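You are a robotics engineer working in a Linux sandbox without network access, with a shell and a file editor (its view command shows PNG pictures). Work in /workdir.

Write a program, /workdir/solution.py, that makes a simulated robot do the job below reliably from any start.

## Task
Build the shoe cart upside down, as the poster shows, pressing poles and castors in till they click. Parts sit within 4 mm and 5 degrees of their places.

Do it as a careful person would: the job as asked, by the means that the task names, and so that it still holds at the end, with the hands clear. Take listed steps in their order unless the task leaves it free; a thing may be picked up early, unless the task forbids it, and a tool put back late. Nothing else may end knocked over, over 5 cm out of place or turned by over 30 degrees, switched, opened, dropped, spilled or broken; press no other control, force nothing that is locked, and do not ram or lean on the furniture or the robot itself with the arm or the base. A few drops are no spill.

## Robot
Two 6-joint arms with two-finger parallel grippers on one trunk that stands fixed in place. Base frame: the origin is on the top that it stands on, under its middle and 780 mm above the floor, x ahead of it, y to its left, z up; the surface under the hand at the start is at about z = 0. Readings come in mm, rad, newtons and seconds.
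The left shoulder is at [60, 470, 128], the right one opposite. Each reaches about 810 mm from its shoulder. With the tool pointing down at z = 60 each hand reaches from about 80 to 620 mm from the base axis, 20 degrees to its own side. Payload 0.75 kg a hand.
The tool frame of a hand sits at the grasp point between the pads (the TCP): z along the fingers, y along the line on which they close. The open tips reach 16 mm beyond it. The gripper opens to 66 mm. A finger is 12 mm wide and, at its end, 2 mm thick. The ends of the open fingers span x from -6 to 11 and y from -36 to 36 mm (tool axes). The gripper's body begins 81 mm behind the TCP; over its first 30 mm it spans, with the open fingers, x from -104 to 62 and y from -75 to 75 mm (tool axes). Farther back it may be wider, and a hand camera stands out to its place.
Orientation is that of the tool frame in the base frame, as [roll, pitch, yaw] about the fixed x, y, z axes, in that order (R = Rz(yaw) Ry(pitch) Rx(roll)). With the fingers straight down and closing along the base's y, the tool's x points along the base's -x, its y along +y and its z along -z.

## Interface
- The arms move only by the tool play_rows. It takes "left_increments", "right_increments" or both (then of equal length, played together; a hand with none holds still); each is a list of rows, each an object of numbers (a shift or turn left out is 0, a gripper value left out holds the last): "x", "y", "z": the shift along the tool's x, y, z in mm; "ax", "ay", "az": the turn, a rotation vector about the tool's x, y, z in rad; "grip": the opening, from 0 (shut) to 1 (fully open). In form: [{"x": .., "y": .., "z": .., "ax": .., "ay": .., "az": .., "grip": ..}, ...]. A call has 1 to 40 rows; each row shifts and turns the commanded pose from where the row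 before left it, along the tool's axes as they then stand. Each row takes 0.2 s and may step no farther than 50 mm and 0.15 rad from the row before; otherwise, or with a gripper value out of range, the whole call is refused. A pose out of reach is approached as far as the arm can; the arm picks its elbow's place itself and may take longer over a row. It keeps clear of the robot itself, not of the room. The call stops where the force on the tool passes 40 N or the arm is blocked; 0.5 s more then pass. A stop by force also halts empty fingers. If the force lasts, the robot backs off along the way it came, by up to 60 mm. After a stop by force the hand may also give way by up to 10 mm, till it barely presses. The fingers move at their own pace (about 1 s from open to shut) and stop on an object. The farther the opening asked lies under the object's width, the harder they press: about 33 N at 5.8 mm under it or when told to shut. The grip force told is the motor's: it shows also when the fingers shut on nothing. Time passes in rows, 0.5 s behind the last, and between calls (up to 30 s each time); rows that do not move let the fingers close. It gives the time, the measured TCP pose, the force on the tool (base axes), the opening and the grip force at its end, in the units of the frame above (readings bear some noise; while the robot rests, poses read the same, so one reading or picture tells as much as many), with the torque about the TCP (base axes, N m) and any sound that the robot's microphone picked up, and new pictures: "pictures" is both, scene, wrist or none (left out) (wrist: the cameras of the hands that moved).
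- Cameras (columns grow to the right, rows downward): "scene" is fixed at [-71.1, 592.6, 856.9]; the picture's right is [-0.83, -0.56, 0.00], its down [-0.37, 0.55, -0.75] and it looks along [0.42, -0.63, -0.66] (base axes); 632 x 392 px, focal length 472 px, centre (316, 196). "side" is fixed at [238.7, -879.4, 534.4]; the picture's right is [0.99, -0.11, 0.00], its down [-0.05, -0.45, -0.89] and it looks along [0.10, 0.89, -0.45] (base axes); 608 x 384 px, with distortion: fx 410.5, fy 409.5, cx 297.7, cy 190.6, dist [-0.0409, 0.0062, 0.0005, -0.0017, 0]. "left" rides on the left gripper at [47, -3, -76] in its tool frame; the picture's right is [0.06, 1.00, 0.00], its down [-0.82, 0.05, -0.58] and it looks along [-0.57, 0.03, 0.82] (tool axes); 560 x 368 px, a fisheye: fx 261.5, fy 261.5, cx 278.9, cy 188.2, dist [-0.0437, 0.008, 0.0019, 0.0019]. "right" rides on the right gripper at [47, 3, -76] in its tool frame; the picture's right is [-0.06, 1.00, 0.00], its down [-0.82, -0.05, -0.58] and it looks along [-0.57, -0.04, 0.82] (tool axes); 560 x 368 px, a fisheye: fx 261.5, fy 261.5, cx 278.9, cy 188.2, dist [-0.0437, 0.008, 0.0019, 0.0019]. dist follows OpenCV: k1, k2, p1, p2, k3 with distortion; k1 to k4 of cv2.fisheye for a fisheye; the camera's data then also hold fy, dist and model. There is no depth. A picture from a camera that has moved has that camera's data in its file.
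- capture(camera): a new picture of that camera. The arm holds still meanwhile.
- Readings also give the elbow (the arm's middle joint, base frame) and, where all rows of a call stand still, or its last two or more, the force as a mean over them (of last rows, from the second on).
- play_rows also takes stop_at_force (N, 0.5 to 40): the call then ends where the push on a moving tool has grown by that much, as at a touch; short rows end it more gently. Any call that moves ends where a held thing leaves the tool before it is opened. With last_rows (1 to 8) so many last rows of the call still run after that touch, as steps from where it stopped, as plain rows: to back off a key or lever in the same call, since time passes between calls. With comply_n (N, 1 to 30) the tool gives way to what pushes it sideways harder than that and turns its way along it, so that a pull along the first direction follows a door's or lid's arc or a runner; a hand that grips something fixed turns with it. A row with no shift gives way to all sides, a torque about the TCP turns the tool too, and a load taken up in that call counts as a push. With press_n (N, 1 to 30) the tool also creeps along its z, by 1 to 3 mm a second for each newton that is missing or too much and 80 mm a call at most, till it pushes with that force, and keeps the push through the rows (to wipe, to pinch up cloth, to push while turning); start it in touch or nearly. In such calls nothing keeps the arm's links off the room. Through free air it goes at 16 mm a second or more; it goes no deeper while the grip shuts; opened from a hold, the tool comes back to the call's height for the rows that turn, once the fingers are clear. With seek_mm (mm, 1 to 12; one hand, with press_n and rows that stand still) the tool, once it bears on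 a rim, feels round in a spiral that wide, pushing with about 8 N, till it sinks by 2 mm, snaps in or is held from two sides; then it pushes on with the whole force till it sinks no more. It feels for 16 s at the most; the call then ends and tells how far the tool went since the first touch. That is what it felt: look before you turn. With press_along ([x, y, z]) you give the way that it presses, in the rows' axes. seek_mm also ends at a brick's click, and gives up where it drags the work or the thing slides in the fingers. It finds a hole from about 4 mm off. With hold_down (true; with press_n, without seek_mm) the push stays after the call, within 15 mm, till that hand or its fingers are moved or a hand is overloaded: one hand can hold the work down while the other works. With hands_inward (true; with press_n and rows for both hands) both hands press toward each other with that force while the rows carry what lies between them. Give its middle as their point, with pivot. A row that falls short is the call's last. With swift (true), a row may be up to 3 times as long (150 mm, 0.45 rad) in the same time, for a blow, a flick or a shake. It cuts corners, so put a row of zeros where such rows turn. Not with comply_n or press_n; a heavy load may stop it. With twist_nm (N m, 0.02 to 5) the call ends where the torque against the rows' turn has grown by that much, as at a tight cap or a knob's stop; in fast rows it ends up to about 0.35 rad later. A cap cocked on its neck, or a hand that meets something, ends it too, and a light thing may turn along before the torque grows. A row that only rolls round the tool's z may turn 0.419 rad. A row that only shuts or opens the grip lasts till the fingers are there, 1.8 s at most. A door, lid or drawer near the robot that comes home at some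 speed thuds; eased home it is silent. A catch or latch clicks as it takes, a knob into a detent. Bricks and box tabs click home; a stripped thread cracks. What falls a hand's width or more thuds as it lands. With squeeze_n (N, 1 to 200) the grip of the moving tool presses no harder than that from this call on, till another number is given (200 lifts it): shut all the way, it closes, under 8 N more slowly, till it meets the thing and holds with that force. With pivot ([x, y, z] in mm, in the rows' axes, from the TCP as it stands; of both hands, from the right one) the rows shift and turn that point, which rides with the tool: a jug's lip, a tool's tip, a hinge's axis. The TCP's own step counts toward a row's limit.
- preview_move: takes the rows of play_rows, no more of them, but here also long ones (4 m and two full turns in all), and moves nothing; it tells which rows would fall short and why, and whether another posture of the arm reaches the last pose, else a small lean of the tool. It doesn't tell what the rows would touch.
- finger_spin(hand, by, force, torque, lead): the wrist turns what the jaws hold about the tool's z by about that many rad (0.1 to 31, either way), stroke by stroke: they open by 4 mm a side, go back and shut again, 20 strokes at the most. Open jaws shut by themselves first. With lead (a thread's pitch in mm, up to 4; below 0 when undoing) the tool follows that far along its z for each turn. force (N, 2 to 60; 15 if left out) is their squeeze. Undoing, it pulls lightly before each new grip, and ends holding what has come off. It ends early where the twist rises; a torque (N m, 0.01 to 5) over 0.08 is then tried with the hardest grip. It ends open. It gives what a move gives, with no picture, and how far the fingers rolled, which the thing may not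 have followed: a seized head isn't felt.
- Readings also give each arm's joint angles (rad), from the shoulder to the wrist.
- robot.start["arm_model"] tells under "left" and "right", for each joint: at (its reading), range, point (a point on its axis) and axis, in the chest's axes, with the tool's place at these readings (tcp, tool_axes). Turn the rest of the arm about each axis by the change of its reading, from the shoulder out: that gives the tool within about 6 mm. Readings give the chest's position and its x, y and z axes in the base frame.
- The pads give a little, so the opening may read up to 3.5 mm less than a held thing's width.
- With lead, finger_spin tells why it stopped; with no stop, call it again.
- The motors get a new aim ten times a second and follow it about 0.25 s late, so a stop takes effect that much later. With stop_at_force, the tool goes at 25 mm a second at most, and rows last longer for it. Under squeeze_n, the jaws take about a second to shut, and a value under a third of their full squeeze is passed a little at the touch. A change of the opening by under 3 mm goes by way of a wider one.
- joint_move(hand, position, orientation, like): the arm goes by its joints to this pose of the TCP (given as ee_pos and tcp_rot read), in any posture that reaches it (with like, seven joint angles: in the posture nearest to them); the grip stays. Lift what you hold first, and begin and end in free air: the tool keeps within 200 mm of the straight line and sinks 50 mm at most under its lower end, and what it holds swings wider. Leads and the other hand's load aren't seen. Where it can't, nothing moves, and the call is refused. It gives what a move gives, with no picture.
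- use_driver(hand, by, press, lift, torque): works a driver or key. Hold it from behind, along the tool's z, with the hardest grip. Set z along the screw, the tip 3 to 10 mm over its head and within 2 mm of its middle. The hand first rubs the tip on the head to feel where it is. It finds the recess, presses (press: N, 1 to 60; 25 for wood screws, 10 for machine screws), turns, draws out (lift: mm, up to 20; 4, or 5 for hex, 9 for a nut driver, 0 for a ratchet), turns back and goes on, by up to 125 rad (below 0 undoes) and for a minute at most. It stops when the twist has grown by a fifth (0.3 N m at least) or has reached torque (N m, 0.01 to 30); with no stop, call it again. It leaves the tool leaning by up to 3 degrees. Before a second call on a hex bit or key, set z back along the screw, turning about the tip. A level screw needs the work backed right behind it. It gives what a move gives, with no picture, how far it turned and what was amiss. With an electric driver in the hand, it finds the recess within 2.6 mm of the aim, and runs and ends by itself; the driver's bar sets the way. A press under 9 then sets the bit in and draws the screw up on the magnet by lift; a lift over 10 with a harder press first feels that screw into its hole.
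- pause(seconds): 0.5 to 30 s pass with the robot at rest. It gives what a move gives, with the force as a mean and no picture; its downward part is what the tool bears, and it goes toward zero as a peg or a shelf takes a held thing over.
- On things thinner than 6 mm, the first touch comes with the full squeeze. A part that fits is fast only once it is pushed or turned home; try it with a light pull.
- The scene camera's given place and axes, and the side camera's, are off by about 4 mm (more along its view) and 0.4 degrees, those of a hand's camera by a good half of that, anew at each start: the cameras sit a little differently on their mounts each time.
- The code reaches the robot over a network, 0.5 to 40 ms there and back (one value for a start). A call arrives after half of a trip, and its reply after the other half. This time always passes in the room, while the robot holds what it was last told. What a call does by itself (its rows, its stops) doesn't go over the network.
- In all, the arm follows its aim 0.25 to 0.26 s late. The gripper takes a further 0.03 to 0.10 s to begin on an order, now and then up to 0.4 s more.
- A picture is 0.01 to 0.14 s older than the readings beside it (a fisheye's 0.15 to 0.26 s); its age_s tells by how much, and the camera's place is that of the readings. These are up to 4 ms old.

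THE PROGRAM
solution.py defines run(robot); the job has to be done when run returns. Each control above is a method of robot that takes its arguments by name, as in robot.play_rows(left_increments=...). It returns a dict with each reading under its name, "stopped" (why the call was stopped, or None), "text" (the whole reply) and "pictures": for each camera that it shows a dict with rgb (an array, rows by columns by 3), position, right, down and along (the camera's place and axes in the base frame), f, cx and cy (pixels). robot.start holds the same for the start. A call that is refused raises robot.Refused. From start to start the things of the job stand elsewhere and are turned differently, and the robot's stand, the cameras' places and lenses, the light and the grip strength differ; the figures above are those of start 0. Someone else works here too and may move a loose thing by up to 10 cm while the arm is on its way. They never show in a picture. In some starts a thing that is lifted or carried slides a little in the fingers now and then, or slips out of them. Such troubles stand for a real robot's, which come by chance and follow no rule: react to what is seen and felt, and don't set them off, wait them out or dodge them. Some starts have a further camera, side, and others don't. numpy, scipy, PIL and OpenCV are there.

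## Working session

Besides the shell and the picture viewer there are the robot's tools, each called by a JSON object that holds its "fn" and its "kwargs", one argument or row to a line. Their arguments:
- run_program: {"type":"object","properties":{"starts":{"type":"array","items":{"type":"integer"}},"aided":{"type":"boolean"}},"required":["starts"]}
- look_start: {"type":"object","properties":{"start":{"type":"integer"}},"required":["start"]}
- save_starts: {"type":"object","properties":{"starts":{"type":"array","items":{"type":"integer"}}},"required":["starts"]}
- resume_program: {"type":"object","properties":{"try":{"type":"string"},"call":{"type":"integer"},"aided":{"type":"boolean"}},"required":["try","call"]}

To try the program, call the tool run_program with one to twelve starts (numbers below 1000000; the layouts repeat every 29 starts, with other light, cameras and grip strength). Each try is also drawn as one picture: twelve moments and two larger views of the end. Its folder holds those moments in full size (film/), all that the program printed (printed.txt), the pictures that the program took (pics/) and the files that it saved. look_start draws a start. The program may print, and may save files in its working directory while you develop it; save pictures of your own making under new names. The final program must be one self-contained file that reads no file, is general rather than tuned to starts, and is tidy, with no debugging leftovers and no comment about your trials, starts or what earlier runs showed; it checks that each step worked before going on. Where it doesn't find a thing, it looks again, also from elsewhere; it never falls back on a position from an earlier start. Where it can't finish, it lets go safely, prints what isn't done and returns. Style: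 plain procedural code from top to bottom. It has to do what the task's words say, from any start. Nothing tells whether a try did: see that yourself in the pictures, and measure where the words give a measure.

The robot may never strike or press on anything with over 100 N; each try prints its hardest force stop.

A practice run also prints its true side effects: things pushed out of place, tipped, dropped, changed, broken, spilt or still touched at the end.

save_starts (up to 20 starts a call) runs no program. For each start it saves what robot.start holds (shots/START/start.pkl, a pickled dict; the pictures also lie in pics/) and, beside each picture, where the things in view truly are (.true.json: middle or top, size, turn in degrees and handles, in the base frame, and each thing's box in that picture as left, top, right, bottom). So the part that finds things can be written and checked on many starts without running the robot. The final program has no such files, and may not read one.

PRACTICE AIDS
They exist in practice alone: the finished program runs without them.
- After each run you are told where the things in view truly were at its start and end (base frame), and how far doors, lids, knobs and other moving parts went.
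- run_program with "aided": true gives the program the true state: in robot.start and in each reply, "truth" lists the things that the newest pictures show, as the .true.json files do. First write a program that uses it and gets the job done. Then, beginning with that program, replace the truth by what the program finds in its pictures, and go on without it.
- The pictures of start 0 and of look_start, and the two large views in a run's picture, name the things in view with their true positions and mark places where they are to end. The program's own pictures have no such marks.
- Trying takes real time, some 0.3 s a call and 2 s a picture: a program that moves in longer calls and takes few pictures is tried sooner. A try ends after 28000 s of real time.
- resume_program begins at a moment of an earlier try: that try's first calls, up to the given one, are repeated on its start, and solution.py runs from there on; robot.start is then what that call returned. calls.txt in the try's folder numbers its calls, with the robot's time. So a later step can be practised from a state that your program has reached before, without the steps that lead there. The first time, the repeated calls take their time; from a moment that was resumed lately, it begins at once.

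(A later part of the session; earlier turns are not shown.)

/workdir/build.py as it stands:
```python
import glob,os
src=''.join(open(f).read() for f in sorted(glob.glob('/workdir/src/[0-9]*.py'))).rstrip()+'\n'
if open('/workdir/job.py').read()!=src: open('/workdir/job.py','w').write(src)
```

```bash
cd /workdir; cat src/80_grips.py src/40_paths.py src/50_motion.py
```

```text
# ---------------------------------------------------------------- ways to hold a part

def grips(kind, centres, angles, depth, width, cost=0, firm=True):
    """Tool poses in a part's frame. A centre's y is the line of closing, its z the way of approach.

    The centre lies depth beyond the TCP. Only a firm grip serves to fit the part.
    """
    poses = [C @ ry(angle * DEG) @ rz(flip) @ shift(x=-3, z=-depth)
             for C, angle, flip in product(np.reshape(centres, (-1, 4, 4)), angles, (0, np.pi))]
    return [Record(pose=T, width=width, cost=cost, firm=firm) for T in poses
            if clearance(balls_at(SHAPES[kind], inv(T)), PALM.blocks) > 10]


def across(heights):
    return shift(z=heights) @ ry(90 * DEG)


def stem_grips(angles, depth, cost):
    """Grips on a castor's stem. It is short, so the hand's camera should see it from the side."""
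    some = grips("castor", rz(steps(0, 330, 30) * DEG) @ across(2.5), angles, depth, STEM, cost, False)
    for grip in some:
        grip.cost += 3 * (grip.pose[2, :3] @ (-.37, 0, .93)) ** 2
    return some


# Across its round, a castor can roll between the pads; from its face, it may roll right out of them.
ROUND = AXLE @ rz(np.array([-120, -105, -135, -90]) * DEG)
STEM = 7  # the width of a castor's stem
GRIPS = {
    "pole": (grips("pole", across(140), (-40, -20, 0, 20, 40), 4, 15)
             + grips("pole", across([105, 175]), (-40, -20, 0, 20, 40), 4, 15, .6)
             + grips("pole", across(140), (-20, 0, 20), 11, 15, 1.2)),
    "sleeve": (grips("sleeve", across(17), (0, 20, 40, 60), 10, 22)
               + grips("sleeve", across(26), (-30, -15, 0, 15, 25, 35, 45, 60), 9, 22, .2)
               + grips("sleeve", across(26), (75, 90), 6, 22, .2)
               + grips("sleeve", shift(z=17) @ rx(90 * DEG), (0,), 9, 34, 2, False)),
    "castor": (grips("castor", shift(3, 0, 46), steps(40, 200, 20), 3, 35)
               + grips("castor", shift(11.7, 0, 46), steps(-150, 30, 20), 5, 35, 1.5, False)
               + grips("castor", shift(11.7, 0, 46), steps(0, 340, 20), 15, 35, 2, False)
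               + grips("castor", shift(11.7, 0, 46), steps(80, 220, 20), 23, 35, 3.5, False)
               + grips("castor", ROUND[:2], steps(-120, -60, 15), 5, 43, .6, False)
               + grips("castor", ROUND, steps(60, 120, 15), 5, 43, .6, False)
               + grips("castor", ROUND[:2], (-140, -40, 40, 140), 5, 43, 2.5, False)
               + grips("castor", ROUND[2:], (40, 140), 5, 43, 2.5, False)
               + grips("castor", ROUND, (-160, -20, 0, 20, 160, 180), 2, 43, 6, False)
               + stem_grips((-13, -25), 8, .8) + stem_grips([-50], 10, 1.1) + stem_grips((-15, -30), 14, 3))}
SPINS, END_OVER_END = rz(steps(0, 345, 15) * DEG), shift(z=34) @ rx(np.pi)
# The turns that leave a part as it was, and those that it may be fitted with.
ALIKE = {"pole": SPINS, "sleeve": np.vstack([SPINS, SPINS @ END_OVER_END]), "castor": SPINS[:1]}
FITTING = {**ALIKE, "castor": SPINS}
# How each may be set down on the table, the steadiest way first.
RESTING = {"pole": [ry(90 * DEG)], "sleeve": [np.eye(4), ry(90 * DEG)],
           "castor": [ry(52 * DEG), rx(90 * DEG), rx(-90 * DEG)]}
# How high in the cart each part's lower end sits, and how far it slides to get there.
SEAT = {"pole": 8, "blue shelf": 268, "sleeve": 302, "castor": 321}
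ENTRY = {"pole": 26, "blue shelf": 48, "sleeve": 14, "castor": 15}
HOPELESS = 40  # a cost above that of any way that is possible
SPARE = 16  # by how much the fingers open wider than the part


def column(records, name):
    return np.array([vars(record)[name] for record in records])


def present_grip(part):
    return Record(pose=inv(part.pose), width=part.grip.width, cost=0, firm=part.grip.firm)


def seat_of(kind, corner):
    return S.white.pose @ shift(*SOCKETS[corner], SEAT[kind])


def tightness(room):
    """The cost of having so little room. The models are roomy, so a slight overlap is a last resort."""
    return np.where(room > -5, 2.5 * np.clip(1 - room / 8, 0, None) ** 2 + 3 * np.clip(-1 - room, 0, None), np.inf)


def way_costs(hand, kind, some_grips, stations, blocks, wider=0):
    """By grip and turn, the cost of passing through tool poses given by station, grip and turn."""
    q, possible = posture(hand, np.array(stations))
    possible = possible.all(0) & (sweep(q, q[0]).max(0) < 300)
    costs, widths = np.full(possible.shape, np.inf), column(some_grips, "width")[:, None] + wider
    holds = inv(column(some_grips, "pose"))
    for width in np.unique(widths[possible.any(1)]):
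        i, j = np.nonzero(possible & (widths == width))
        if len(i):
            wide, narrow = (arm_clearance(hand, q[:, i, j], min(width + spare, 66), blocks).min(0)
                            for spare in (SPARE, SPARE / 2))
            own = tightness(forearm_clearance(hand, q[:, i, j], kind, holds[i]).min(0) - 10)
            costs[i, j] = strain(q[:, i, j]).max(0) + np.minimum(tightness(wide), tightness(narrow) + 1) + own
    return costs + column(some_grips, "cost")[:, None]


def picking_ways(hand, part, more_blocks=(), slants=(0,)):
    """The costs of picking a part up, by grip and turn; the turns, and how much wider the fingers
    must open for each. Where no grip fits, they come at a slant and turn the part as they shut."""
    middle, slants = at(middle_of(part)), np.repeat(slants, len(ALIKE[part.kind])) * DEG
    alike = np.resize(ALIKE[part.kind], (len(slants), 4, 4))
    turns, wider = inv(part.pose) @ middle @ rz(slants) @ inv(middle) @ part.pose @ alike, (40 * abs(slants)).round()
    T = part.pose @ turns @ column(GRIPS[part.kind], "pose")[:, None]
    costs = way_costs(hand, part.kind, GRIPS[part.kind], [T, backed(T, 25), backed(T, 60), raised(T, 45)],
                      [*obstacles(but=part), *more_blocks], wider)
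    if costs.min() > 5 and part.kind == "castor" and not slants.any():
        return picking_ways(hand, part, more_blocks, (0, -13, 13, -26, 26))
    return Record(costs=costs + .5 * (1 + T[..., 2, 2]) + wider / 4, turns=turns, wider=wider)


def fitting_costs(hand, kind, some_grips, corner):
    """Grips are the better the more plainly the hand's own camera sees the part meet its seat."""
    seat, holds = seat_of(kind, corner), column(some_grips, "pose")
    T = seat @ FITTING[kind] @ holds[:, None]
    costs = way_costs(hand, kind, some_grips, [T, backed(T, 45), raised(T, ENTRY[kind] + 30)], obstacles())
    cameras, widths = holds @ S.mount[hand], column(some_grips, "width")
    dip = np.arcsin(unit(cameras[:, :3, 3])[:, 2]) / DEG
    mouth, seen = apply(inv(cameras), grid((-6, 6), (-6, 6), (0, -10, -22))), 0 * dip
    for width in np.unique(widths):
        seen[widths == width] = share_in_view(hand, width, mouth[widths == width])
    usable = column(some_grips, "firm") & (seen > .6)
    return costs + np.where(usable, 6 * (1 - seen) + ((dip - 38) / 40) ** 2, np.inf)[:, None]


def taking_costs(kind, held):
    """By grip and turn, how tightly the other hand's fingers pass those that hold the part."""
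    T = inv(held.pose) @ ALIKE[kind] @ column(GRIPS[kind], "pose")[:, None]
    costs, widths = np.full(T.shape[:2], np.inf), column(GRIPS[kind], "width")
    for width in np.unique(widths):
        some = (T[..., 2, 2] < .05) & (widths == width)[:, None]
        if some.any():
            room = np.min([clearance(balls_at(finger_shape(width + mine), backed(T[some], back)),
                                     finger_shape(held.width + its).blocks, 14)
                           for mine, back, its in ((0, 0, 0), (0, 0, SPARE), (SPARE, 0, 0), (SPARE, 15, 0))], 0)
            costs[some] = np.where(room > 4.5, ((14 - room) / 6) ** 2 + 1.5 * (1 + T[some][:, 2, 2]) ** 2, np.inf)
    return costs + column(GRIPS[kind], "cost")[:, None] + 2.5


@lru_cache(None)
def taking_table(kind):
    return np.array([taking_costs(kind, held).min(1) for held in GRIPS[kind]])


def finishing_costs(kind, corner):
    """By hand and grip, the cost of getting a held part fitted, with up to three hand-overs."""
    costs = {hand: fitting_costs(hand, kind, GRIPS[kind], corner).min(1) for hand in OTHER}
    for _ in range(3):
        costs = {hand: np.minimum(costs[hand], (taking_table(kind) + costs[OTHER[hand]]).min(1))
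                 for hand in OTHER}
    return costs


def cheapest_pick(part, ways, onward):
    """The best way to pick a part up and go on with it: its cost, hand and grip, and the hand's aim."""
    hand = min(OTHER, key=lambda hand: (ways[hand].costs + onward[hand][:, None]).min())
    costs = ways[hand].costs + onward[hand][:, None]
    i, j = np.unravel_index(costs.argmin(), costs.shape)
    grip = GRIPS[part.kind][i]
    aim = Record(pose=ways[hand].turns[j] @ grip.pose, width=grip.width + ways[hand].wider[j])
    return min(costs.min(), HOPELESS), hand, grip, aim


def best_pick(parts, onwards):
    """The part, hand, grip and aim for the first corner that leave good parts for the other corners.
    For each corner, onwards gives the costs of going on with each grip."""
    table = []
    for part in parts:
        ways = {hand: picking_ways(hand, part) for hand in OTHER}
        for way in ways.values():
            way.costs += max(part.misses, S.failed_picks - 1) * (1 + 2 * S.random.random(way.costs.shape))
        table.append([cheapest_pick(part, ways, onward) for onward in onwards])
    orders = [order for order in permutations(range(len(parts))) if order and table[order[0]][0][0] < HOPELESS]
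    if not orders:
        raise Trouble("no part is found that can be picked up")
    first = min(orders, key=lambda order: sum(table[k][n][0] for n, k in enumerate(order)))[0]
    return parts[first], *table[first][0][1:]


# ---------------------------------------------------------------- what stands where

WEIGHT = {"blue shelf": 4, "pole": .6, "sleeve": .1, "castor": .3}  # N
MIDDLE = {"white shelf": 17, "blue shelf": 17, "pole": 154, "sleeve": 17, "castor": 40, "rack": 0}
FIXTURES = [(MAST, np.eye(4))] + [(ARM_BASE, SHOULDER[hand]) for hand in OTHER]


def new_part(kind, pose):
    """A part's pose is given in the frame of what it is on: the table, the cart or a hand."""
    part = Record(kind=kind, on="table", pose=pose, corner=None, inspected=False, misses=0)
    S.parts.append(part)
    return part


def place_of(part):
    if part.on == "table":
        return part.pose
    return (S.white.pose if part.on == "cart" else tool(part.on)) @ part.pose


def middle_of(part):
    return (place_of(part) @ shift(z=MIDDLE[part.kind]))[:3, 3]


def body(part):
    return SHAPES[part.kind], place_of(part)


def hand_bodies(T, gap):
    return [(finger_shape(round(gap)), T), (PALM, T)]


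def arm_bodies(hand, q=None):
    q = S.q[hand] if q is None else q
    upper, fore, _ = links(hand, q)
    return [(UPPER_ARM, upper), (FOREARM, fore)] + hand_bodies(true_pose(hand, q), opening(hand))


def blocks_of(bodies):
    return [moved(T, one) for form, T in bodies for one in form.blocks]


def cart_core():
    """A block that keeps the arms from reaching through the cart, unless a part has fallen into it."""
    core = [moved(S.white.pose, block((-120, 120), (-50, 50), (0, 268)))]
    inside = any(clearance(np.r_[middle_of(p), 55][None], core) < 0
                 for p in S.parts if p.on == "table" and p.kind in DRUMS)
    return [] if inside else core


def built_cart():
    """The blocks of the poles and the blue shelf as they will stand."""
    bodies = [(SHAPES["pole"], S.white.pose @ shift(x, y, SEAT["pole"])) for x, y in SOCKETS]
    return blocks_of(bodies + [(SHAPES["blue shelf"], S.white.pose @ shift(z=SEAT["blue shelf"]))]) + cart_core()


def obstacles(hand=None, but=None):
    """The blocks that an arm has to keep clear of; with no hand named, the arms are left out."""
    bodies = FIXTURES + (arm_bodies(OTHER[hand]) if hand else [])
    bodies += [body(part) for part in S.parts if part is not but
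               and (part.on not in OTHER or part.on == OTHER.get(hand))]
    return [TABLE] + S.furniture + blocks_of(bodies) + (cart_core() if S.blue.on == "cart" else [])


def clearance(balls, blocks, far=40):
    """For each set of balls, its least distance from the blocks, told up to far."""
    flat = balls.reshape(-1, 4).T.astype(np.float32)
    least = np.full(flat.shape[1], far, np.float32)
    reach = flat[3] + far
    for T, half, corner in blocks:
        extent = np.abs(T[:3, :3]) @ (half + [corner, corner, 0])
        near = np.flatnonzero(np.abs(flat[1] - np.float32(T[1, 3])) - reach < extent[1])
        for k in (2, 0):
            near = near[np.abs(flat[k, near] - T[k, 3]) - reach[near] < extent[k]]
        if len(near):
            x, y, z = np.abs(T[:3, :3].T @ (flat[:3, near] - T[:3, 3:])) - half[:, None]
            side = np.hypot(x.clip(0), y.clip(0)) + np.maximum(x, y).clip(None, 0) - corner
            distance = np.hypot(side.clip(0), z.clip(0)) + np.maximum(side, z).clip(None, 0)
            least[near] = np.minimum(least[near], distance - flat[3, near])
    return least.reshape(balls.shape[:-1]).min(-1)


def balls_at(form, T, pad=0):
    centres = apply(T, form.balls[:, :3])
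    return np.concatenate([centres, 0 * centres[..., :1] + form.balls[:, 3:] + pad], -1)


def forearm_clearance(hand, q, kind, pose):
    """The room between the forearm and a part that its hand holds at that pose."""
    _, fore, T = links(hand, q)
    return clearance(balls_at(SHAPES[kind], inv(fore) @ T @ pose), FOREARM.blocks)


def arm_clearance(hand, q, gap, blocks, load=None, in_transit=False):
    """The room round an arm at q. Only in transit must fingers and load stay over the clutter."""
    upper, fore, _ = links(hand, q)
    T = true_pose(hand, q)
    clutter = [moved(shift(z=S.clutter_height if in_transit else 18), TABLE)] + S.clutter
    bulk = [balls_at(UPPER_ARM, upper, 6), balls_at(FOREARM, fore, 6), balls_at(PALM, T, 6)]
    fine = [balls_at(finger_shape(round(gap)), T)]
    fine += [balls_at(SHAPES[load.kind], T @ load.pose)] if load else []
    room = np.minimum(clearance(np.concatenate(bulk, -2), blocks + clutter),
                      clearance(np.concatenate(fine, -2), blocks + clutter * in_transit))
    return np.minimum(room, forearm_clearance(hand, q, load.kind, load.pose)) if load else room


# ---------------------------------------------------------------- paths

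JOINT_SCALE = np.array([550, 550, 450, 220, 260, 130])  # roughly how far the hand sweeps, mm / rad


def sweep(a, b):
    return norm((a - b) * JOINT_SCALE, axis=-1)


def route(hand, goal, margin):
    """Postures that lead to the goal with the margin kept, or None. Two random trees are grown."""
    blocks, start = obstacles(hand), S.q[hand].copy()

    def room(q):
        return arm_clearance(hand, q, opening(hand), blocks, S.held[hand], True)

    ends = np.array([start, goal])
    room_at_ends = room(ends) - 1.5

    def free_part(a, b):
        """The postures from a toward b that are free, and whether they get there."""
        q = np.linspace(a, b, int(sweep(a, b) / margin) + 2)[1:]
        needed = (room_at_ends + .12 * sweep(q[:, None], ends)).min(1).clip(None, margin)
        count = np.r_[room(q) >= needed, False].argmin()
        return q[:count], count == len(q)

    def grow(tree, target, length):
        k = sweep(np.array([branch[-1] for branch in tree]), target).argmin()
        root = tree[k][-1]
        share = min(1, length / max(sweep(root, target), 1e-6))
        q, arrived = free_part(root, root + (target - root) * share)
        if len(q):
            tree.append(tree[k] + [q[-1]])
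        return len(q) > 0, arrived

    trees, path = ([[start]], [[goal]]), None
    for k in range(900):
        near, far = trees[k % 2], trees[1 - k % 2]
        centre = ends[S.random.integers(2)] if k % 3 else REST
        sample = np.clip(centre + S.random.normal(size=6) * [.4, .4, .4, .8, .6, .8], LOW, HIGH)
        if (k == 0 or grow(near, sample, 220)[0]) and grow(far, near[-1][-1], np.inf)[1]:
            path = trees[0][-1] + trees[1][-1][-2::-1]
            break
    for _ in range(30 if path else 0):
        if len(path) < 3:
            break
        i, j = sorted(S.random.choice(len(path) - 1, 2, replace=False))
        a, b = (path[k] + (path[k + 1] - path[k]) * S.random.random() for k in (i, j))
        if free_part(path[i], path[j + 1])[1]:
            path = path[:i + 1] + path[j + 1:]
        elif free_part(a, b)[1]:
            path = path[:i + 1] + [a, b] + path[j + 1:]
    return path and path[1:]


# ---------------------------------------------------------------- moving the arms

ASTRAY = 12  # an arm that ends farther from its goal is not just held back by friction
PATIENCE = 3000  # s; about twice as long as the job takes


def read_joints(hand):
    return np.delete(np.array(S.reply[hand + "_joint angles"], float), 2)


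def opening(hand):
    return S.reply[hand + "_finger_gap"]


def check_time():
    if S.reply["time_s"] > PATIENCE:
        raise Stuck("it takes too long")


def call(control, **arguments):
    """Use a control of the robot, and keep track of the joints within their backlash."""
    try:
        reply = getattr(S.robot, control)(**arguments)
    except S.robot.Refused as refusal:
        raise Trouble(f"{control} was refused: {refusal}")
    S.reply = {**S.reply, **reply}
    heard = " ".join(line for line in reply["text"].splitlines() if line.startswith("heard"))
    S.clicks += heard.count("snap") + heard.count("click") - heard.count("pop")
    for hand in OTHER:
        q = read_joints(hand)
        S.q[hand] = np.clip(S.q[hand], q - BACKLASH, q + BACKLASH)
    return reply


def take_up(hand):
    """Command the joints to where they are, so that the commanded posture is known."""
    q = read_joints(hand)
    S.command[hand], S.trim[hand] = q + lead(hand, q, 0), np.zeros(6)
    T = read_pose(hand, S.command[hand])
    call("joint_move", hand=hand, position=T[:3, 3].tolist(),
         orientation=Rotation.from_matrix(T[:3, :3]).as_euler("xyz").tolist(),
         like=np.insert(S.command[hand], 2, 0).tolist())


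def play(hand, rows):
    """Play rows. After a stop the commanded posture is not known, so it is set anew."""
    for first in range(0, len(rows), 40):
        reply = call("play_rows", **{hand + "_increments": rows[first:first + 40]})
        if reply["stopped"]:
            take_up(hand)
            raise Trouble(f"the {hand} arm stopped: {reply['stopped']}")


def drive(hand, commands, pace):
    """Lead the command through the given postures, by about pace mm a row."""
    way = [S.command[hand]]
    for q in commands:
        probe = read_pose(hand, np.linspace(way[-1], q, 9))
        moves = 8 * untwist(inv(probe[:-1]) @ probe[1:])
        count = max(norm(moves[:, :3], axis=1).max() / pace, np.abs(q - way[-1]).max() / .16,
                    norm(moves[:, 3:], axis=1).max() / min(.13, pace / 200))
        way += list(np.linspace(way[-1], q, int(count) + 2)[1:])
    poses = read_pose(hand, np.array(way))
    play(hand, [dict(zip(("x", "y", "z", "ax", "ay", "az"), row))
                for row in untwist(inv(poses[:-1]) @ poses[1:]).tolist()])
    S.command[hand] = way[-1]


def follow(hand, path, pace):
    """Take the joints through the postures, leading them by what weight and friction take."""
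    way = np.vstack([S.q[hand], path])
    signs = np.clip(np.diff(way, axis=0) / .002, -1, 1)
    drive(hand, [q + lead(hand, q, sign) + S.trim[hand] for q, sign in zip(path, signs)], pace)
    last_run = np.zeros(6)
    for q in way:
        last_run = np.where(np.abs(way[-1] - q) > .012, np.sign(way[-1] - q), last_run)
    turned = (last_run != 0) & (last_run * (way[-1] - way[0]) < .012)
    S.q[hand] = np.where(turned, read_joints(hand) - last_run * BACKLASH, S.q[hand])


def within_limits(q):
    """Whether the joints can go there at a pinch."""
    return np.all((q > LOW - .09) & (q < HIGH + .07))


def reach(hand, T):
    q = posture(hand, T)[0]
    if not within_limits(q):
        raise Trouble(f"out of the {hand} arm's reach")
    return q


def travel(hand, goal):
    """Go to a posture, round all that is in the way. Where the arm ends off it, the robot has not
    taken the rows as they were given, so the command is set anew."""
    for again in (False, True):
        if sweep(S.q[hand], goal) < (ASTRAY if again else 8):
            return
        if again:
            take_up(hand)
        path = route(hand, goal, S.margin) or route(hand, goal, S.margin / 2)
        if not path:
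            raise Trouble(f"no way for the {hand} arm")
        S.trim[hand] = np.zeros(6)
        follow(hand, path, 30 if S.held[hand] else 42)


def straight_way(start, poses, pace):
    """Poses about pace apart on the straight ways from the start through the given ones."""
    way = [start]
    for T in np.reshape(poses, (-1, 4, 4)):
        count = int(norm(untwist(inv(way[-1]) @ T) * [1, 1, 1, 150, 150, 150]) / pace) + 1
        way += list(between(way[-1], T, np.arange(1, count + 1) / count))
    return np.array(way[1:])


def glide(hand, poses, pace):
    """Go straight to a tool pose, or through several."""
    way = reach(hand, straight_way(tool(hand), poses, pace))
    if np.abs(np.diff(np.vstack([S.q[hand], way]), axis=0)).max() > 1:
        raise Trouble(f"the {hand} wrist cannot turn that way")
    follow(hand, way, 1.5 * pace)


def settle(hand, T, onward, points, tolerance, pace=15):
    """Bring points that ride on the tool just to where they are with the tool at T. As the joints
    stick, all take a short run in the way in which they are to go on. Gives these ways."""
    q, beyond = reach(hand, np.array([T, at(4 * onward) @ T]))
    way, across = np.where(beyond > q, 1, -1), np.eye(3) - .7 * np.outer(onward, onward)
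    runs = ((2 * q - beyond - way * 1.5 / JOINT_SCALE, -way), (q, way))
    for k in range(4):
        back, there = (goal + lead(hand, q, sign) + S.trim[hand] for goal, sign in runs)
        drive(hand, [back] * 2 + [there] * 4, pace)
        S.q[hand] = read_joints(hand) - way * BACKLASH
        misses = (apply(tool(hand), points) - apply(T, points)) @ across
        if norm(misses, axis=1).max() < tolerance * (1 + k / 4):
            break
        S.trim[hand] = np.clip(S.trim[hand] + .85 * (q - S.q[hand]), -.03, .03)
    return way


def relax(hand):
    """Command the arm to where it is, so that it neither pushes nor pulls."""
    drive(hand, [S.q[hand] + lead(hand, S.q[hand], 0) + S.trim[hand]], 8)


def set_fingers(hand, gap):
    play(hand, [{"grip": float(np.clip(gap / 66, 0, 1))}])


def rest(hand):
    travel(hand, REST)
    if not S.held[hand] and opening(hand) < 60:
        set_fingers(hand, 66)
```

```bash
cd /workdir; cat src/86_shelf.py src/78_survey.py
```

```text
# ---------------------------------------------------------------- the blue shelf

# Lying flat, the shelf offers only its low rim, and that grip cannot bear it level. So the left hand
# tips it up by the rim, leans it on the left poles, and then takes it across its thickness.
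PINCH = Record(pose=shift(0, -106.5, 16.5) @ rx(12 * DEG) @ ry(np.pi) @ shift(-3.4, 0, -17), width=18, firm=False)
# An edge grip aims at the shelf's middle from a slant, and the hand leans from that aim.
EDGE_GRIPS = [Record(pose=shift(z=12) @ rz(-slant) @ shift(y=-101) @ rx(-90 * DEG) @ ry(lean) @ shift(-3),
                     lean=lean, width=23, firm=True)
              for slant, lean in np.array([(0, 0), (2.5, 0), (5, 0), (5, 5), (5, 10), (5, 15)]) * DEG]
STEEP, LEANING = 78 * DEG, 75.5 * DEG
LIFT = shift(0, 30, 40)  # takes the leaning shelf off the table and the poles


def tipped(flat, angle):
    """A shelf's pose once it is tipped up about its left lower edge."""
    return flat @ shift(y=115) @ rx(-angle) @ shift(y=-115)


def laid_flat(pose):
    """The level pose from which a shelf is tipped to about that pose."""
    return at((pose @ shift(y=115))[:3, 3] * [1, 1, 0]) @ rz(heading(pose)) @ shift(y=-115)


def tilt_of(pose):
    return np.arccos(min(pose[2, 2], 1))


def find_again(shelf):
    """Look for the blue shelf on the table, or for the cart, from one place after another."""
    top = S.blue if S.blue.on == "cart" else shelf
    for hand, aside in product(OTHER, (0, -80, 80)):
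        point = middle_of(top) + [0, aside, 0]
        show = point + grid((-200, 200), (-130, 130), [0])
        view = None if S.held[hand] else look_at(hand, point, 330, (15 if point[2] > 200 else 40, 85), show=show)
        if view and (find_cart if shelf is S.white else find_shelf)(shelf, [held_still(view)]):
            return
    raise Trouble(f"the {shelf.kind} is not found")


def take_shelf(grip, gap):
    """Take the blue shelf with the left hand."""
    pivot = S.blue.pose @ at(grip.pose[:3, 3])
    shelf = thing([S.blue], pivot, (6, 6, 5, .02, .01, .015) if grip.firm else (5, 6, 3, .012, .008, .015))
    if not grip.firm:
        shelf.bodies = [(GROOVED, shelf.bodies[0][1])]

    def locate():
        view = own_view("left")
        found = search([view], shelf)
        if found.scores[0] < .35:
            lose(S.blue)
            raise Trouble("the blue shelf is not where it was")
        S.blue.pose = found.places[0]
        return S.blue.pose @ shift(z=2 if grip.firm else -2)

    rest("right")
    set_fingers("left", gap)
    travel("left", reach("left", backed(S.blue.pose @ grip.pose, 44 if grip.firm else 60)))
    approach("left", grip, locate)
    grasp("left", S.blue, grip)


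def move_by_rim(target, angle):
    """Tip the blue shelf up by its rim to that angle, and take it to the level pose that target() gives."""
    take_shelf(PINCH, 29)
    origin, start, flat = laid_flat(place_of(S.blue)), tilt_of(place_of(S.blue)), target()
    glide("left", tipped(origin, np.linspace(start + 6 * DEG, angle, 12)) @ PINCH.pose, 9)
    check_hold("left")
    lift = 12 if angle == STEEP else 0
    way = [raised(tipped(T, angle), lift) for T in (origin, shift(y=lift) @ flat)] + [raised(tipped(flat, angle), -3)]
    glide("left", way @ PINCH.pose, 8)
    check_hold("left")


def release_rim(angle):
    """Let the shelf that is held by its rim come to rest at that angle."""
    flat, tilt = laid_flat(place_of(S.blue)), tilt_of(place_of(S.blue))
    if angle == 0:
        glide("left", raised(tipped(flat, np.linspace(tilt, 0, 12)), -2) @ PINCH.pose, 7)
    set_fingers("left", 32)
    set_free(S.blue, tipped(flat, angle))
    withdraw("left", 60)


def uncover_white():
    """Where the blue shelf lies on the white one, lay it beside that."""
    over_white = moved(S.white.pose, block((-178, 178), (-113, 113), (0, 90), 13))
    if S.blue.on == "left":
        release_rim(0)
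    if S.last_seen.pop("blue shelf", None) is not None:
        find_again(S.blue)
    if clearance(balls_at(SHAPES["blue shelf"], S.blue.pose), [over_white]) < 0:
        move_by_rim(lambda: laid_flat(S.white.pose) @ shift(-15, 252), 18 * DEG)
        release_rim(0)


def leaning_place():
    """The level pose from which the blue shelf, tipped up, leans on the left poles."""
    touch = (S.white.pose @ shift(0, SOCKETS[0, 1] + 8, 230 * np.sin(LEANING)))[:3, 3]
    return at(touch * [1, 1, 0]) @ rz(heading(S.white.pose)) @ shift(y=230 * np.cos(LEANING) - 115)


def shelf_seat():
    return S.white.pose @ shift(z=SEAT["blue shelf"])


def turning_way(grip, stops):
    """Tool poses for rows of x, y, z, heading and swing, at none of which the shelf's weight
    turns it between the pads."""
    return at(stops[:, :3]) @ rz(stops[:, 3] * DEG) @ rx((stops[:, 4] + 180) * DEG) @ ry(grip.lean)


def plan_turning():
    """A grip on the leaning shelf's upper edge, and a way to turn it round as it hangs and to
    swing it level over the poles. A first guess is improved by small random changes."""
    blocks = obstacles("left", S.blue)

    def cost(grip, stops):
        start, home = S.blue.pose @ grip.pose, shelf_seat() @ rz(np.pi) @ grip.pose
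        way = straight_way(LIFT @ start, [*turning_way(grip, stops), raised(home, ENTRY["blue shelf"] + 44)], 30)
        q = posture("left", np.array([backed(start, 44), start, *way, home, backed(home, 40)]))[0]
        room = min(arm_clearance("left", q, 46, blocks).min() + 20,
                   clearance(balls_at(SHAPES["blue shelf"], way @ inv(grip.pose)), blocks).min())
        beyond = np.maximum(LOW - q, q - HIGH).clip(0).max(1)
        jerk = np.abs(np.diff(q, axis=0)).max() > 1
        return (2 * strain(q).mean() + 100 * (beyond ** 2).sum() + (max(40 - room, 0) / 15) ** 2
                + HOPELESS * jerk + 3 * grip.lean + (norm(stops - guess) / 250) ** 2)

    stops = guess = np.array([(335, 290, 335, 15, 0), (335, 360, 335, 100, 0), (335, 360, 335, 180, 0),
                              (335, 360, 355, 180, 45), (335, 360, 375, 180, 90)]) + [0, S.white.pose[1, 3], 0, 0, 0]
    grip = min(EDGE_GRIPS, key=lambda grip: cost(grip, stops))
    least = cost(grip, stops)
    for _ in range(400):
        changed = stops + S.random.normal(size=stops.shape) * [12, 12, 8, 6, 0] * (S.random.random((5, 1)) < .4)
        changed[-1, 2] = max(changed[-1, 2], 372)
        least, stops = min((least, stops), (cost(grip, changed), changed), key=lambda pair: pair[0])
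    if least > 6:
        raise Trouble("no way to turn the blue shelf")
    return grip, [*turning_way(grip, stops), raised(shelf_seat(), ENTRY["blue shelf"] + 44) @ rz(np.pi) @ grip.pose]


def shelf_in_cart(views):
    """The blue shelf's pose in the cart, as views of both show it."""
    cart = cart_about(shelf_seat(), 8, .02)
    views = [Record(**{**vars(registered(view, cart)[0]), "spread": view.spread}) for view in views]
    shelf = thing([S.blue], place_of(S.blue) @ at(S.blue.grip.pose[:3, 3]), (6, 6, 6, .04, .015, .03))
    found = search(views, shelf, [cart_about(shelf_seat(), 1e-3, 1e-6)], seeds=5)
    if found.scores.min() < .3:
        raise Trouble("the blue shelf or the poles are not seen")
    return inv(found.places[1]) @ found.places[0]


def highest_corner(pose):
    return apply(pose, np.c_[SOCKETS, np.zeros(4)])[:, 2].max() - SEAT["blue shelf"]


def lower_shelf():
    """Lower the level shelf onto the poles' tips while the right hand watches, and let go."""
    point = (shelf_seat() @ shift(0, -70, 55))[:3, 3]
    show = apply(shelf_seat(), grid((-175, 175), (-105, 105), (20, 80)))
    avoid, eyes = swept(S.blue, home_for(S.blue, shelf_seat())), []

    def measure():
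        views = take("right") if eyes else []
        for _ in range(4):
            if len(views) < 2:
                view = look_at("right", point, 240, (-15, 35), [v.pose[:3, 3] for v in views], show, avoid=avoid)
                views += [view] if view else []
        check_hold("left")
        if len(views) < 2:
            raise Trouble("the blue shelf cannot be watched")
        eyes.append(views[-1].pose)
        seen = S.white.pose @ shelf_in_cart(views)
        error = at((tool("left") - seen @ S.blue.grip.pose)[:3, 3])
        S.blue.pose = inv(tool("left")) @ error @ seen
        return error @ shelf_seat()

    bring_home(S.blue, measure, lambda height: height < 20 and highest_corner(shelf_in_cart(take("right"))) < 25)
    leave(S.blue, shift(z=SEAT["blue shelf"]) @ rz(np.pi))
    if highest_corner(shelf_in_cart(take("right"))) > 4:
        print("the blue shelf is not quite down")


def set_shelf_down():
    """Take the held shelf back the way it has come."""
    if not S.blue.grip.firm:
        return release_rim(0)
    way = np.array(S.blue.way)
    come = norm(untwist(inv(way) @ tool("left")) * [1, 1, 1, 150, 150, 150], axis=1).argmin()
    glide("left", way[come::-1], 10)
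    set_fingers("left", 46)
    set_free(S.blue, place_of(S.blue))
    withdraw("left")


def fit_blue_shelf():
    """Get the blue shelf onto the poles, from wherever it is."""
    if S.blue.on == "left":
        S.blue.misses += 1
        if not S.blue.grip.firm or S.blue.misses % 2 == 0:
            set_shelf_down()
    if S.last_seen.pop("blue shelf", None) is not None:
        find_again(S.blue)
    if S.blue.on == "table":
        if tilt_of(S.blue.pose) < 45 * DEG:
            move_by_rim(leaning_place, STEEP)
            release_rim(LEANING)
        grip, way = plan_turning()
        take_shelf(grip, 46)
        S.blue.way = [tool("left"), LIFT @ tool("left"), *way]
        glide("left", S.blue.way[1:], 12)
        check_hold("left")
    if S.blue.on == "left":
        lower_shelf()


# ---------------------------------------------------------------- searching the table

# Where the hands look for parts: beside the shelves first, then over the rest of the table.
FIRST_LOOKS = [(190, -100), (400, -100), (610, -100), (610, -310), (400, -310), (190, -310)]
MORE_LOOKS = [(330, -250), (500, -200), (550, -500), (330, -500), (610, 110), (400, 110), (170, 110),
              (200, 310), (400, 310), (600, 300)]
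TOP_DECK = 288  # the height of the fitted blue shelf's deck


def of_kind(kind, on=None):
    return [part for part in S.parts if part.kind == kind and on in (None, part.on)]


def forget(part):
    S.parts = [p for p in S.parts if p is not part]


def best_views(views, point):
    """Up to three views that show what is round the point well."""
    def quality(view):
        local = apply(inv(view.pose), point + grid(*[(-18, 18)] * 3))
        return sample(open_area(view), project(view.lens, local)).mean() ** 2 / norm(local.mean(0))

    return sorted((v for v in views if quality(v) > .001), key=quality, reverse=True)[:3]


def close_look(point, eyes=()):
    """A view from near by, with whichever hand is free and gets there."""
    hands = sorted(OTHER, key=lambda hand: norm(SHOULDER[hand][:3, 3] - point))
    views = (look_at(hand, point, 150, (40, 90), eyes) for hand in hands if not S.held[hand])
    return next((view for view in views if view), None)


def known_blocks(but=None):
    bodies = [body(p) for p in S.parts if p.kind != "rack" and p is not but]
    return blocks_of(FIXTURES + bodies) + S.furniture[:1]


def inspect(part):
    """Look at a small part from several sides till its pose is sure. Gives the fit, or None."""
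    point, views, found = (part.pose @ DRUMS[part.kind][1])[:3, 3], [], None
    for _ in range(4):
        view = close_look(point, [v.pose[:3, 3] for v in views])
        views += [view] if view else []
        if len(views) >= 2 or (views and not view):
            near = [T[:3, 3] for T in spots(part.kind, views, 3, known_blocks(part), TOP_DECK * (point[2] > 200))
                    if 8 < norm(T[:3, 3] - point) < 50]
            found = max((recognise(part, p, views) for p in [point] + near[:1]), key=lambda f: f.merit)
            if found.merit < .45 or (found.merit > .65 and found.lead > .04) or not view:
                break
    return found if found and found.merit > .55 else None


def is_free(part):
    """Whether the part's middle lies outside all other things that are known."""
    return clearance(np.r_[middle_of(part), 0][None], known_blocks(part)) > 4


def has_neighbour(part):
    return any(norm(middle_of(p) - middle_of(part)) < 60 for p in of_kind(part.kind))


def is_double(part, views):
    """Whether all the views show a known part of the same kind just where they show this one."""
    twins, points = [body(p) for p in of_kind(part.kind)], balls_at(*body(part))[:, :3]
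    return all(hidden(twins, view.pose[:3, 3], 2 * points - view.pose[:3, 3]).mean() > .5
               for view in best_views(views, middle_of(part)))


def add_found(kind, views, ruled_out):
    """Note the parts of a kind that the views show and that are not known yet. Places that turn
    out to be empty are ruled out."""
    part, finds = Record(kind=kind, on="table", pose=np.eye(4)), []
    for floor in (0, TOP_DECK) if S.blue.on == "cart" else (0,):
        for spot in spots(kind, views, 7 - len(of_kind(kind)), known_blocks() + S.furniture + ruled_out, floor):
            near = best_views(views, spot[:3, 3])
            if near:
                found = find_pole(part, spot, views) if kind == "pole" else recognise(part, spot[:3, 3], near)
                finds.append((spot, found))
    for spot, found in sorted(finds, key=lambda find: -find[1].merit):
        part.pose = found.places[0]
        least = .65 if kind == "pole" else .6 if spot[2, 3] > TOP_DECK else .42
        if len(of_kind(kind)) < 4 and found.merit > least and is_free(part) and not is_double(part, views):
            doubtful = kind != "pole" and (found.merit < .7 or len(found.views) < 2 or has_neighbour(part))
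            found = inspect(part) if doubtful else found
            part.pose = found.places[0] if found else part.pose
            if found and is_free(part):
                new_part(kind, part.pose).inspected = doubtful
            else:
                ruled_out.append(moved(spot, rod(15, (-40, 40))))


def add_rack(views):
    poles = np.array([p.pose @ shift(z=154) for p in of_kind("pole", "table")])
    x, y, _ = np.median(poles[:, :3, 2], 0)
    rack = new_part("rack", at(np.r_[np.median(poles[:, :2, 3], 0), 28]) @ rz(np.arctan2(y, x)))
    found = search(views, thing([rack], rack.pose, (4, 3, .5, .001, .001, .01)))
    if found.scores[0] > .25:
        rack.pose = found.places[0]


def survey(kinds, near=None):
    """Search till four parts of each kind are known, beginning near the given point."""
    looks, views = [np.array([x, y, 15.]) for x, y in FIRST_LOOKS + MORE_LOOKS], []
    ruled_out = {kind: [] for kind in kinds}
    if near is not None:
        looks.sort(key=lambda point: norm(point[:2] - near[:2]))
        looks.insert(0, np.r_[near[:2], 15])
    if S.blue.on == "cart":
        looks[1:1] = apply(S.white.pose, grid((100, -100), (-65, 65), [TOP_DECK + 10]))
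    for k, point in enumerate(looks):
        check_time()
        hand = "left" if point[1] > 60 else "right"
        if not S.held[OTHER[hand]]:
            rest(OTHER[hand])
        distance, lowest = (250, 50) if point[2] < TOP_DECK else (170, 35)
        view = look_at(hand, point, distance, (lowest, 90), show=point + .4 * distance * grid(*[(-1, 0, 1)] * 2, [0]))
        views += [view] if view else []
        if view and (near is not None or k + 1 >= len(FIRST_LOOKS)):
            for kind in [kind for kind in kinds if len(of_kind(kind)) < 4]:
                add_found(kind, views, ruled_out[kind])
                for one in views:
                    one.fields.clear()
                if len(of_kind("pole", "table")) == 4 and not of_kind("rack"):
                    add_rack(views)
            if all(len(of_kind(kind)) == 4 for kind in kinds):
                break
```

```bash
cd /workdir; cat hooks.py; ls runs | tail -8
```

```text
"""dev only: wraps job.py's functions with logging, keeps views, checkpoints"""
import os;os.environ['OMP_NUM_THREADS']='1'
import re,sys,faulthandler,pickle,time,traceback,functools
sys.path.insert(0,'/workdir')
import build,job
from job import *
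np.set_printoptions(suppress=True,linewidth=200,precision=2)
H=Record(calls=0,t0=time.time(),views=0,truth={},depth=0,lines={})
def log(*a): print('[%d %ds]'%(H.calls,time.time()-H.t0)+' '*H.depth,*[np.round(x,1) if isinstance(x,np.ndarray) else round(x,2) if isinstance(x,float) else x for x in a])
def wrap(name,after=None,before=None):
    f=getattr(job,name)
    @functools.wraps(f)
    def g(*a,**k):
        if before: before(*a,**k)
        r=f(*a,**k)
        if after: after(r,*a,**k)
        return r
    setattr(job,name,g)
def on_call(r,control,**k):
    H.calls+=1
    for t in r.get('truth') or []: H.truth[(t['name'],tuple(t['centre']))]=t
    H.last_truth=r.get('truth') or getattr(H,'last_truth',None)
    if 'heard' in r['text']: log('HEARD',[l for l in r['text'].split('\n') if 'heard' in l])
    if r.get('stopped'): log('STOPPED',r['stopped'])
    for l in r['text'].split('\n'):
        key=re.sub(r'[-\d., \[\]]+','',l)[:60];H.lines[key]=H.lines.get(key,0)+1
        if H.lines[key]<=(1 if re.match(r'\w+( \w+)?: [-\d\[]',l) or 'png' in l else 4) and 'heard' not in l: log('TEXT',l[:400])
SHAPE_NAMES={}
def slim(v):
    return dict(camera=v.camera,lens=v.lens,pose=v.pose,q=dict(S.q),gaps={h:opening(h) for h in OTHER},errors=dict(S.errors),mount=dict(S.mount),white=dict(S.white_tint),
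                parts=[(p.kind,p.on,place_of(p)) for p in S.parts],truth=getattr(H,'last_truth',None),call=H.calls)
def on_view(v,*a,**k):
    v.n=H.views=H.views+1;os.makedirs('views',exist_ok=True);pickle.dump(slim(v),open('views/%03d.pkl'%v.n,'wb'))
def checkpoint(name=None):
    d={k:v for k,v in vars(S).items() if k not in('robot',)};d['reply']={k:v for k,v in S.reply.items() if k not in('pictures',)}
    name='state_%d.pkl'%H.calls;pickle.dump((d,H.calls,H.views),open(name,'wb'));log('CHECKPOINT',name)
def restore(robot,path):
    d,H.calls,H.views=pickle.load(open('/workdir/runs/'+path,'rb'));vars(S).update(d);S.robot=robot;S.reply={**S.reply,**robot.start}
def start(limit=900):
    faulthandler.dump_traceback_later(limit,exit=True,file=open('watchdog.txt','w'));sys.stdout=open('out.txt','w',buffering=1)
    wrap('call',on_call);wrap('make_view',on_view)
def truths(name): return [t for t in H.truth.values() if t['name']==name]
def guarded(f):
    try: f()
    except Exception: traceback.print_exc(file=sys.stdout);print('FAILED',file=sys.stderr)
    log('end')
def nm(p): return p.kind+'@'+str(middle_of(p).round())
def err(A,B): return untwist(inv(A)@B)*[1,1,1,57.3,57.3,57.3]
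def trace(name,desc=None,res=None):
    f=getattr(job,name)
    @functools.wraps(f)
    def g(*a,**k):
        if desc: log('>',name,*desc(*a,**k))
        H.depth+=1
        try: r=f(*a,**k)
        except Trouble as e: H.depth-=1;log('!',name,e);raise
        H.depth-=1
        if res: log('<',name,*res(r,*a,**k))
        return r
    setattr(job,name,g)
def gd(g): return 'w%d %s z%s'%(g.width,(g.pose@shift(x=3))[:3,3].round(),g.pose[:3,2].round(1))
def truth_of(kind,pose):
    """the true thing nearest to a pose, from the newest pictures"""
    name={'pole':'cart pole','sleeve':'castor sleeve','castor':'castor','blue shelf':'blue cart shelf','white shelf':'white cart shelf'}[kind]
    m=(pose@(shift(11.7,0,22) if kind=='castor' else shift(z=MIDDLE[kind])))[:3,3];T=[t for t in getattr(H,'last_truth',None) or [] if t['name']==name]
    if not T: return ()
    t=min(T,key=lambda t:norm(m-t['centre']));return ('| true',t['centre'],'y%d t%d'%(t['yaw'],t['tilt']),'mine',m)
def traces(full=True):
    last={}
    wrap('search',lambda r,*a,**k:last.update(search=r));wrap('fit',lambda r,*a,**k:last.update(prev=last.get('fit'),fit=r))
    wrap('offset_between',lambda r,*a,**k:last.update(ob=r));wrap('judged',lambda r,*a,**k:last.update(judged=r))
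    trace('pick',lambda p,h,g,aim:(nm(p),'tilt %d'%(tilt_of(p.pose)/DEG),h,gd(g),'cost',float(g.cost),'wider',float(aim.width-g.width)),lambda r,p,h,g,aim:('gap',opening(h)))
    trace('hand_over',lambda p,c:(p.kind,p.on,float(c.min())))
    trace('insert',lambda p,c:(p.kind,p.on,c,gd(present_grip(p))),lambda r,p,c:('white',S.white.pose[:3,3],float(heading(S.white.pose)/DEG),*truth_of('white shelf',S.white.pose)))
    trace('put_down',lambda p:(p.kind,),lambda r,p:(middle_of(p),p.pose[2,:3]))
    for n in ('find_shelves','calibrate','uncover_white','fit_blue_shelf','lower_shelf','set_shelf_down'): trace(n,lambda:(),lambda r:('white',S.white.pose[:3,3],float(heading(S.white.pose)/DEG),'blue',place_of(S.blue)[:3,3],*truth_of('blue shelf',place_of(S.blue))))
    trace('move_by_rim',lambda t,a:(float(a/DEG),),lambda r,*a:());trace('take_shelf',lambda g,gap:(gap,),lambda r,*a:('gap',opening('left'),*truth_of('blue shelf',place_of(S.blue))));trace('find_again',lambda s:(s.kind,),lambda r,s:(s.pose[:3,3],))
    trace('plan_turning',None,lambda r:(r[0].pose[:3,3],np.array(r[1])[:,:3,3].round().tolist()))
    trace('fit_next',lambda k:(k,open_corners(k)),lambda r,*a:(checkpoint() if full else '',))
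    trace('survey',lambda *a:a,lambda r,*a:('v%d'%H.views,[nm(p) for p in S.parts]))
    wrap('press',before=lambda p,s,*a:last.update(pressing=(p,s),steps=[]))
    wrap('drive',lambda r,*a:last.get('pressing') and last['steps'].append('%.1f/%.0f'%(height_over(*last['pressing'][::-1]),S.reply[{'left':'left','right':'right'}.get(last['pressing'][0].on,'left')+'_wrist_force'][2])))
    trace('press',None,lambda r,p,s,*a:(last.pop('pressing') and 'height',float(r),(inv(s)@place_of(p))[:2,3],'F',np.array(S.reply[p.on+'_wrist_force']),' '.join(last['steps'])))
    trace('poise',None,lambda r,p,s:('off',(inv(s)@place_of(p))[:3,3]-[0,0,ENTRY[p.kind]],'tilt',(inv(s)@place_of(p))[:2,2]*57.3))
    wrap('take_up',before=lambda h:log('TAKE_UP',h,(read_joints(h)-S.command.get(h,0))*100,read_joints(h).round(2).tolist()))
    wrap('travel',lambda r,h,g:sweep(S.q[h],g)>7 and log('RESIDUAL',h,float(sweep(S.q[h],g))))
    if not full: return
    trace('look_in_hand',None,lambda r,p:('v%d'%H.views,float(last['search'].scores[0]),err(p.grip.pose,inv(p.pose)),'gap',opening(p.on)))
    trace('sight',None,lambda r,p,c,*w:('v%d'%H.views,'off',(inv(r)@place_of(p))[:3,3]-[0,0,ENTRY[p.kind]],'tilt',(inv(r)@place_of(p))[:2,2]*57.3,'local',err(seat_of(p.kind,c),r)[:3],'doubt',float(last['ob'][1]),'sc',last['prev'].scores.round(2).tolist(),*truth_of(p.kind,place_of(p))))
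    trace('shelf_in_cart',None,lambda r,v:('v%d'%H.views,err(shift(z=268)@rz(np.pi),r),last['search'].scores.round(2).tolist(),*truth_of('blue shelf',S.white.pose@r)))
    trace('is_seen',None,lambda r,p,v:('v%d'%H.views,r,float(last['judged'].merit),*truth_of(p.kind,place_of(p))))
    trace('grasp',None,lambda r,h,p,g:(h,opening(h),*truth_of(p.kind,place_of(p))))
    trace('inspect',lambda p:(p.kind,(p.pose@DRUMS[p.kind][1])[:3,3]),lambda r,p:('v%d'%H.views,None) if not r else ('v%d'%H.views,r.places[0][:3,3],float(r.merit),float(r.lead)))
    f=job.approach
    def approach(hand,grip,locate):
        def loc():
            P=locate();log('locate v%d'%H.views,float(last['search'].scores[0]),float(last['fit'].scores[0]),err(tool(hand),P@grip.pose));last['goal']=P@grip.pose;return P
        r=f(hand,grip,loc);log('arrived',err(last['goal'],tool(hand)));return r
    job.approach=approach
    wrap('close_in',lambda r,h,goal,*a:log('closed in',err(goal,tool(h))))
def few_attempts(n):
    f=job.persist;job.persist=lambda attempts,*a:f(min(attempts,n),*a)
def castor_logs():
    import resource
    pt=job.push_toward
    def push(hand,T,way,force):
        pt(hand,T,way,force);p=S.held[hand]
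        if p.kind=='castor':
            P=place_of(p);log('   step push %.0f'%norm(force),'gap',opening(hand),'F',np.array(S.reply[hand+'_wrist_force']),*truth_of('castor',P),*truth_of('sleeve',P@shift(z=-19))[:3])
    job.push_toward=push
    pr=job.press;n={}
    def press(p,s,way):
        c=S.clicks;h=pr(p,s,way)
        if p.kind=='castor' and S.clicks==c and h<4:
            k=tuple(open_corners('castor'));n[k]=n.get(k,0)+1;log('NOCLICK',n[k])
        return h
    job.press=press
    wrap('shut',lambda r,h:log('shut',h,opening(h)))
    wrap('leave',lambda r,*a:log('rss',resource.getrusage(0).ru_maxrss//1000))
    wrap('ease_up',lambda r,h:log('eased up',*truth_of('castor',place_of(S.held[h]))))
    sf=job.set_fingers
    def fingers(h,gap):
        p=S.held[h];z=tool(h)[:3,3];sf(h,gap)
        if p and p.kind=='castor' and gap>0 and z[2]>340 and abs(z[1])<140 and place_of(p)[2,2]>.95: log('opened; lunge',tool(h)[:3,3]-z,*truth_of('castor',place_of(p)))
    job.set_fingers=fingers
034_start29
034_start31
034_start35
034_start42
035_start38
035_start40
035_start43
035_start44
```

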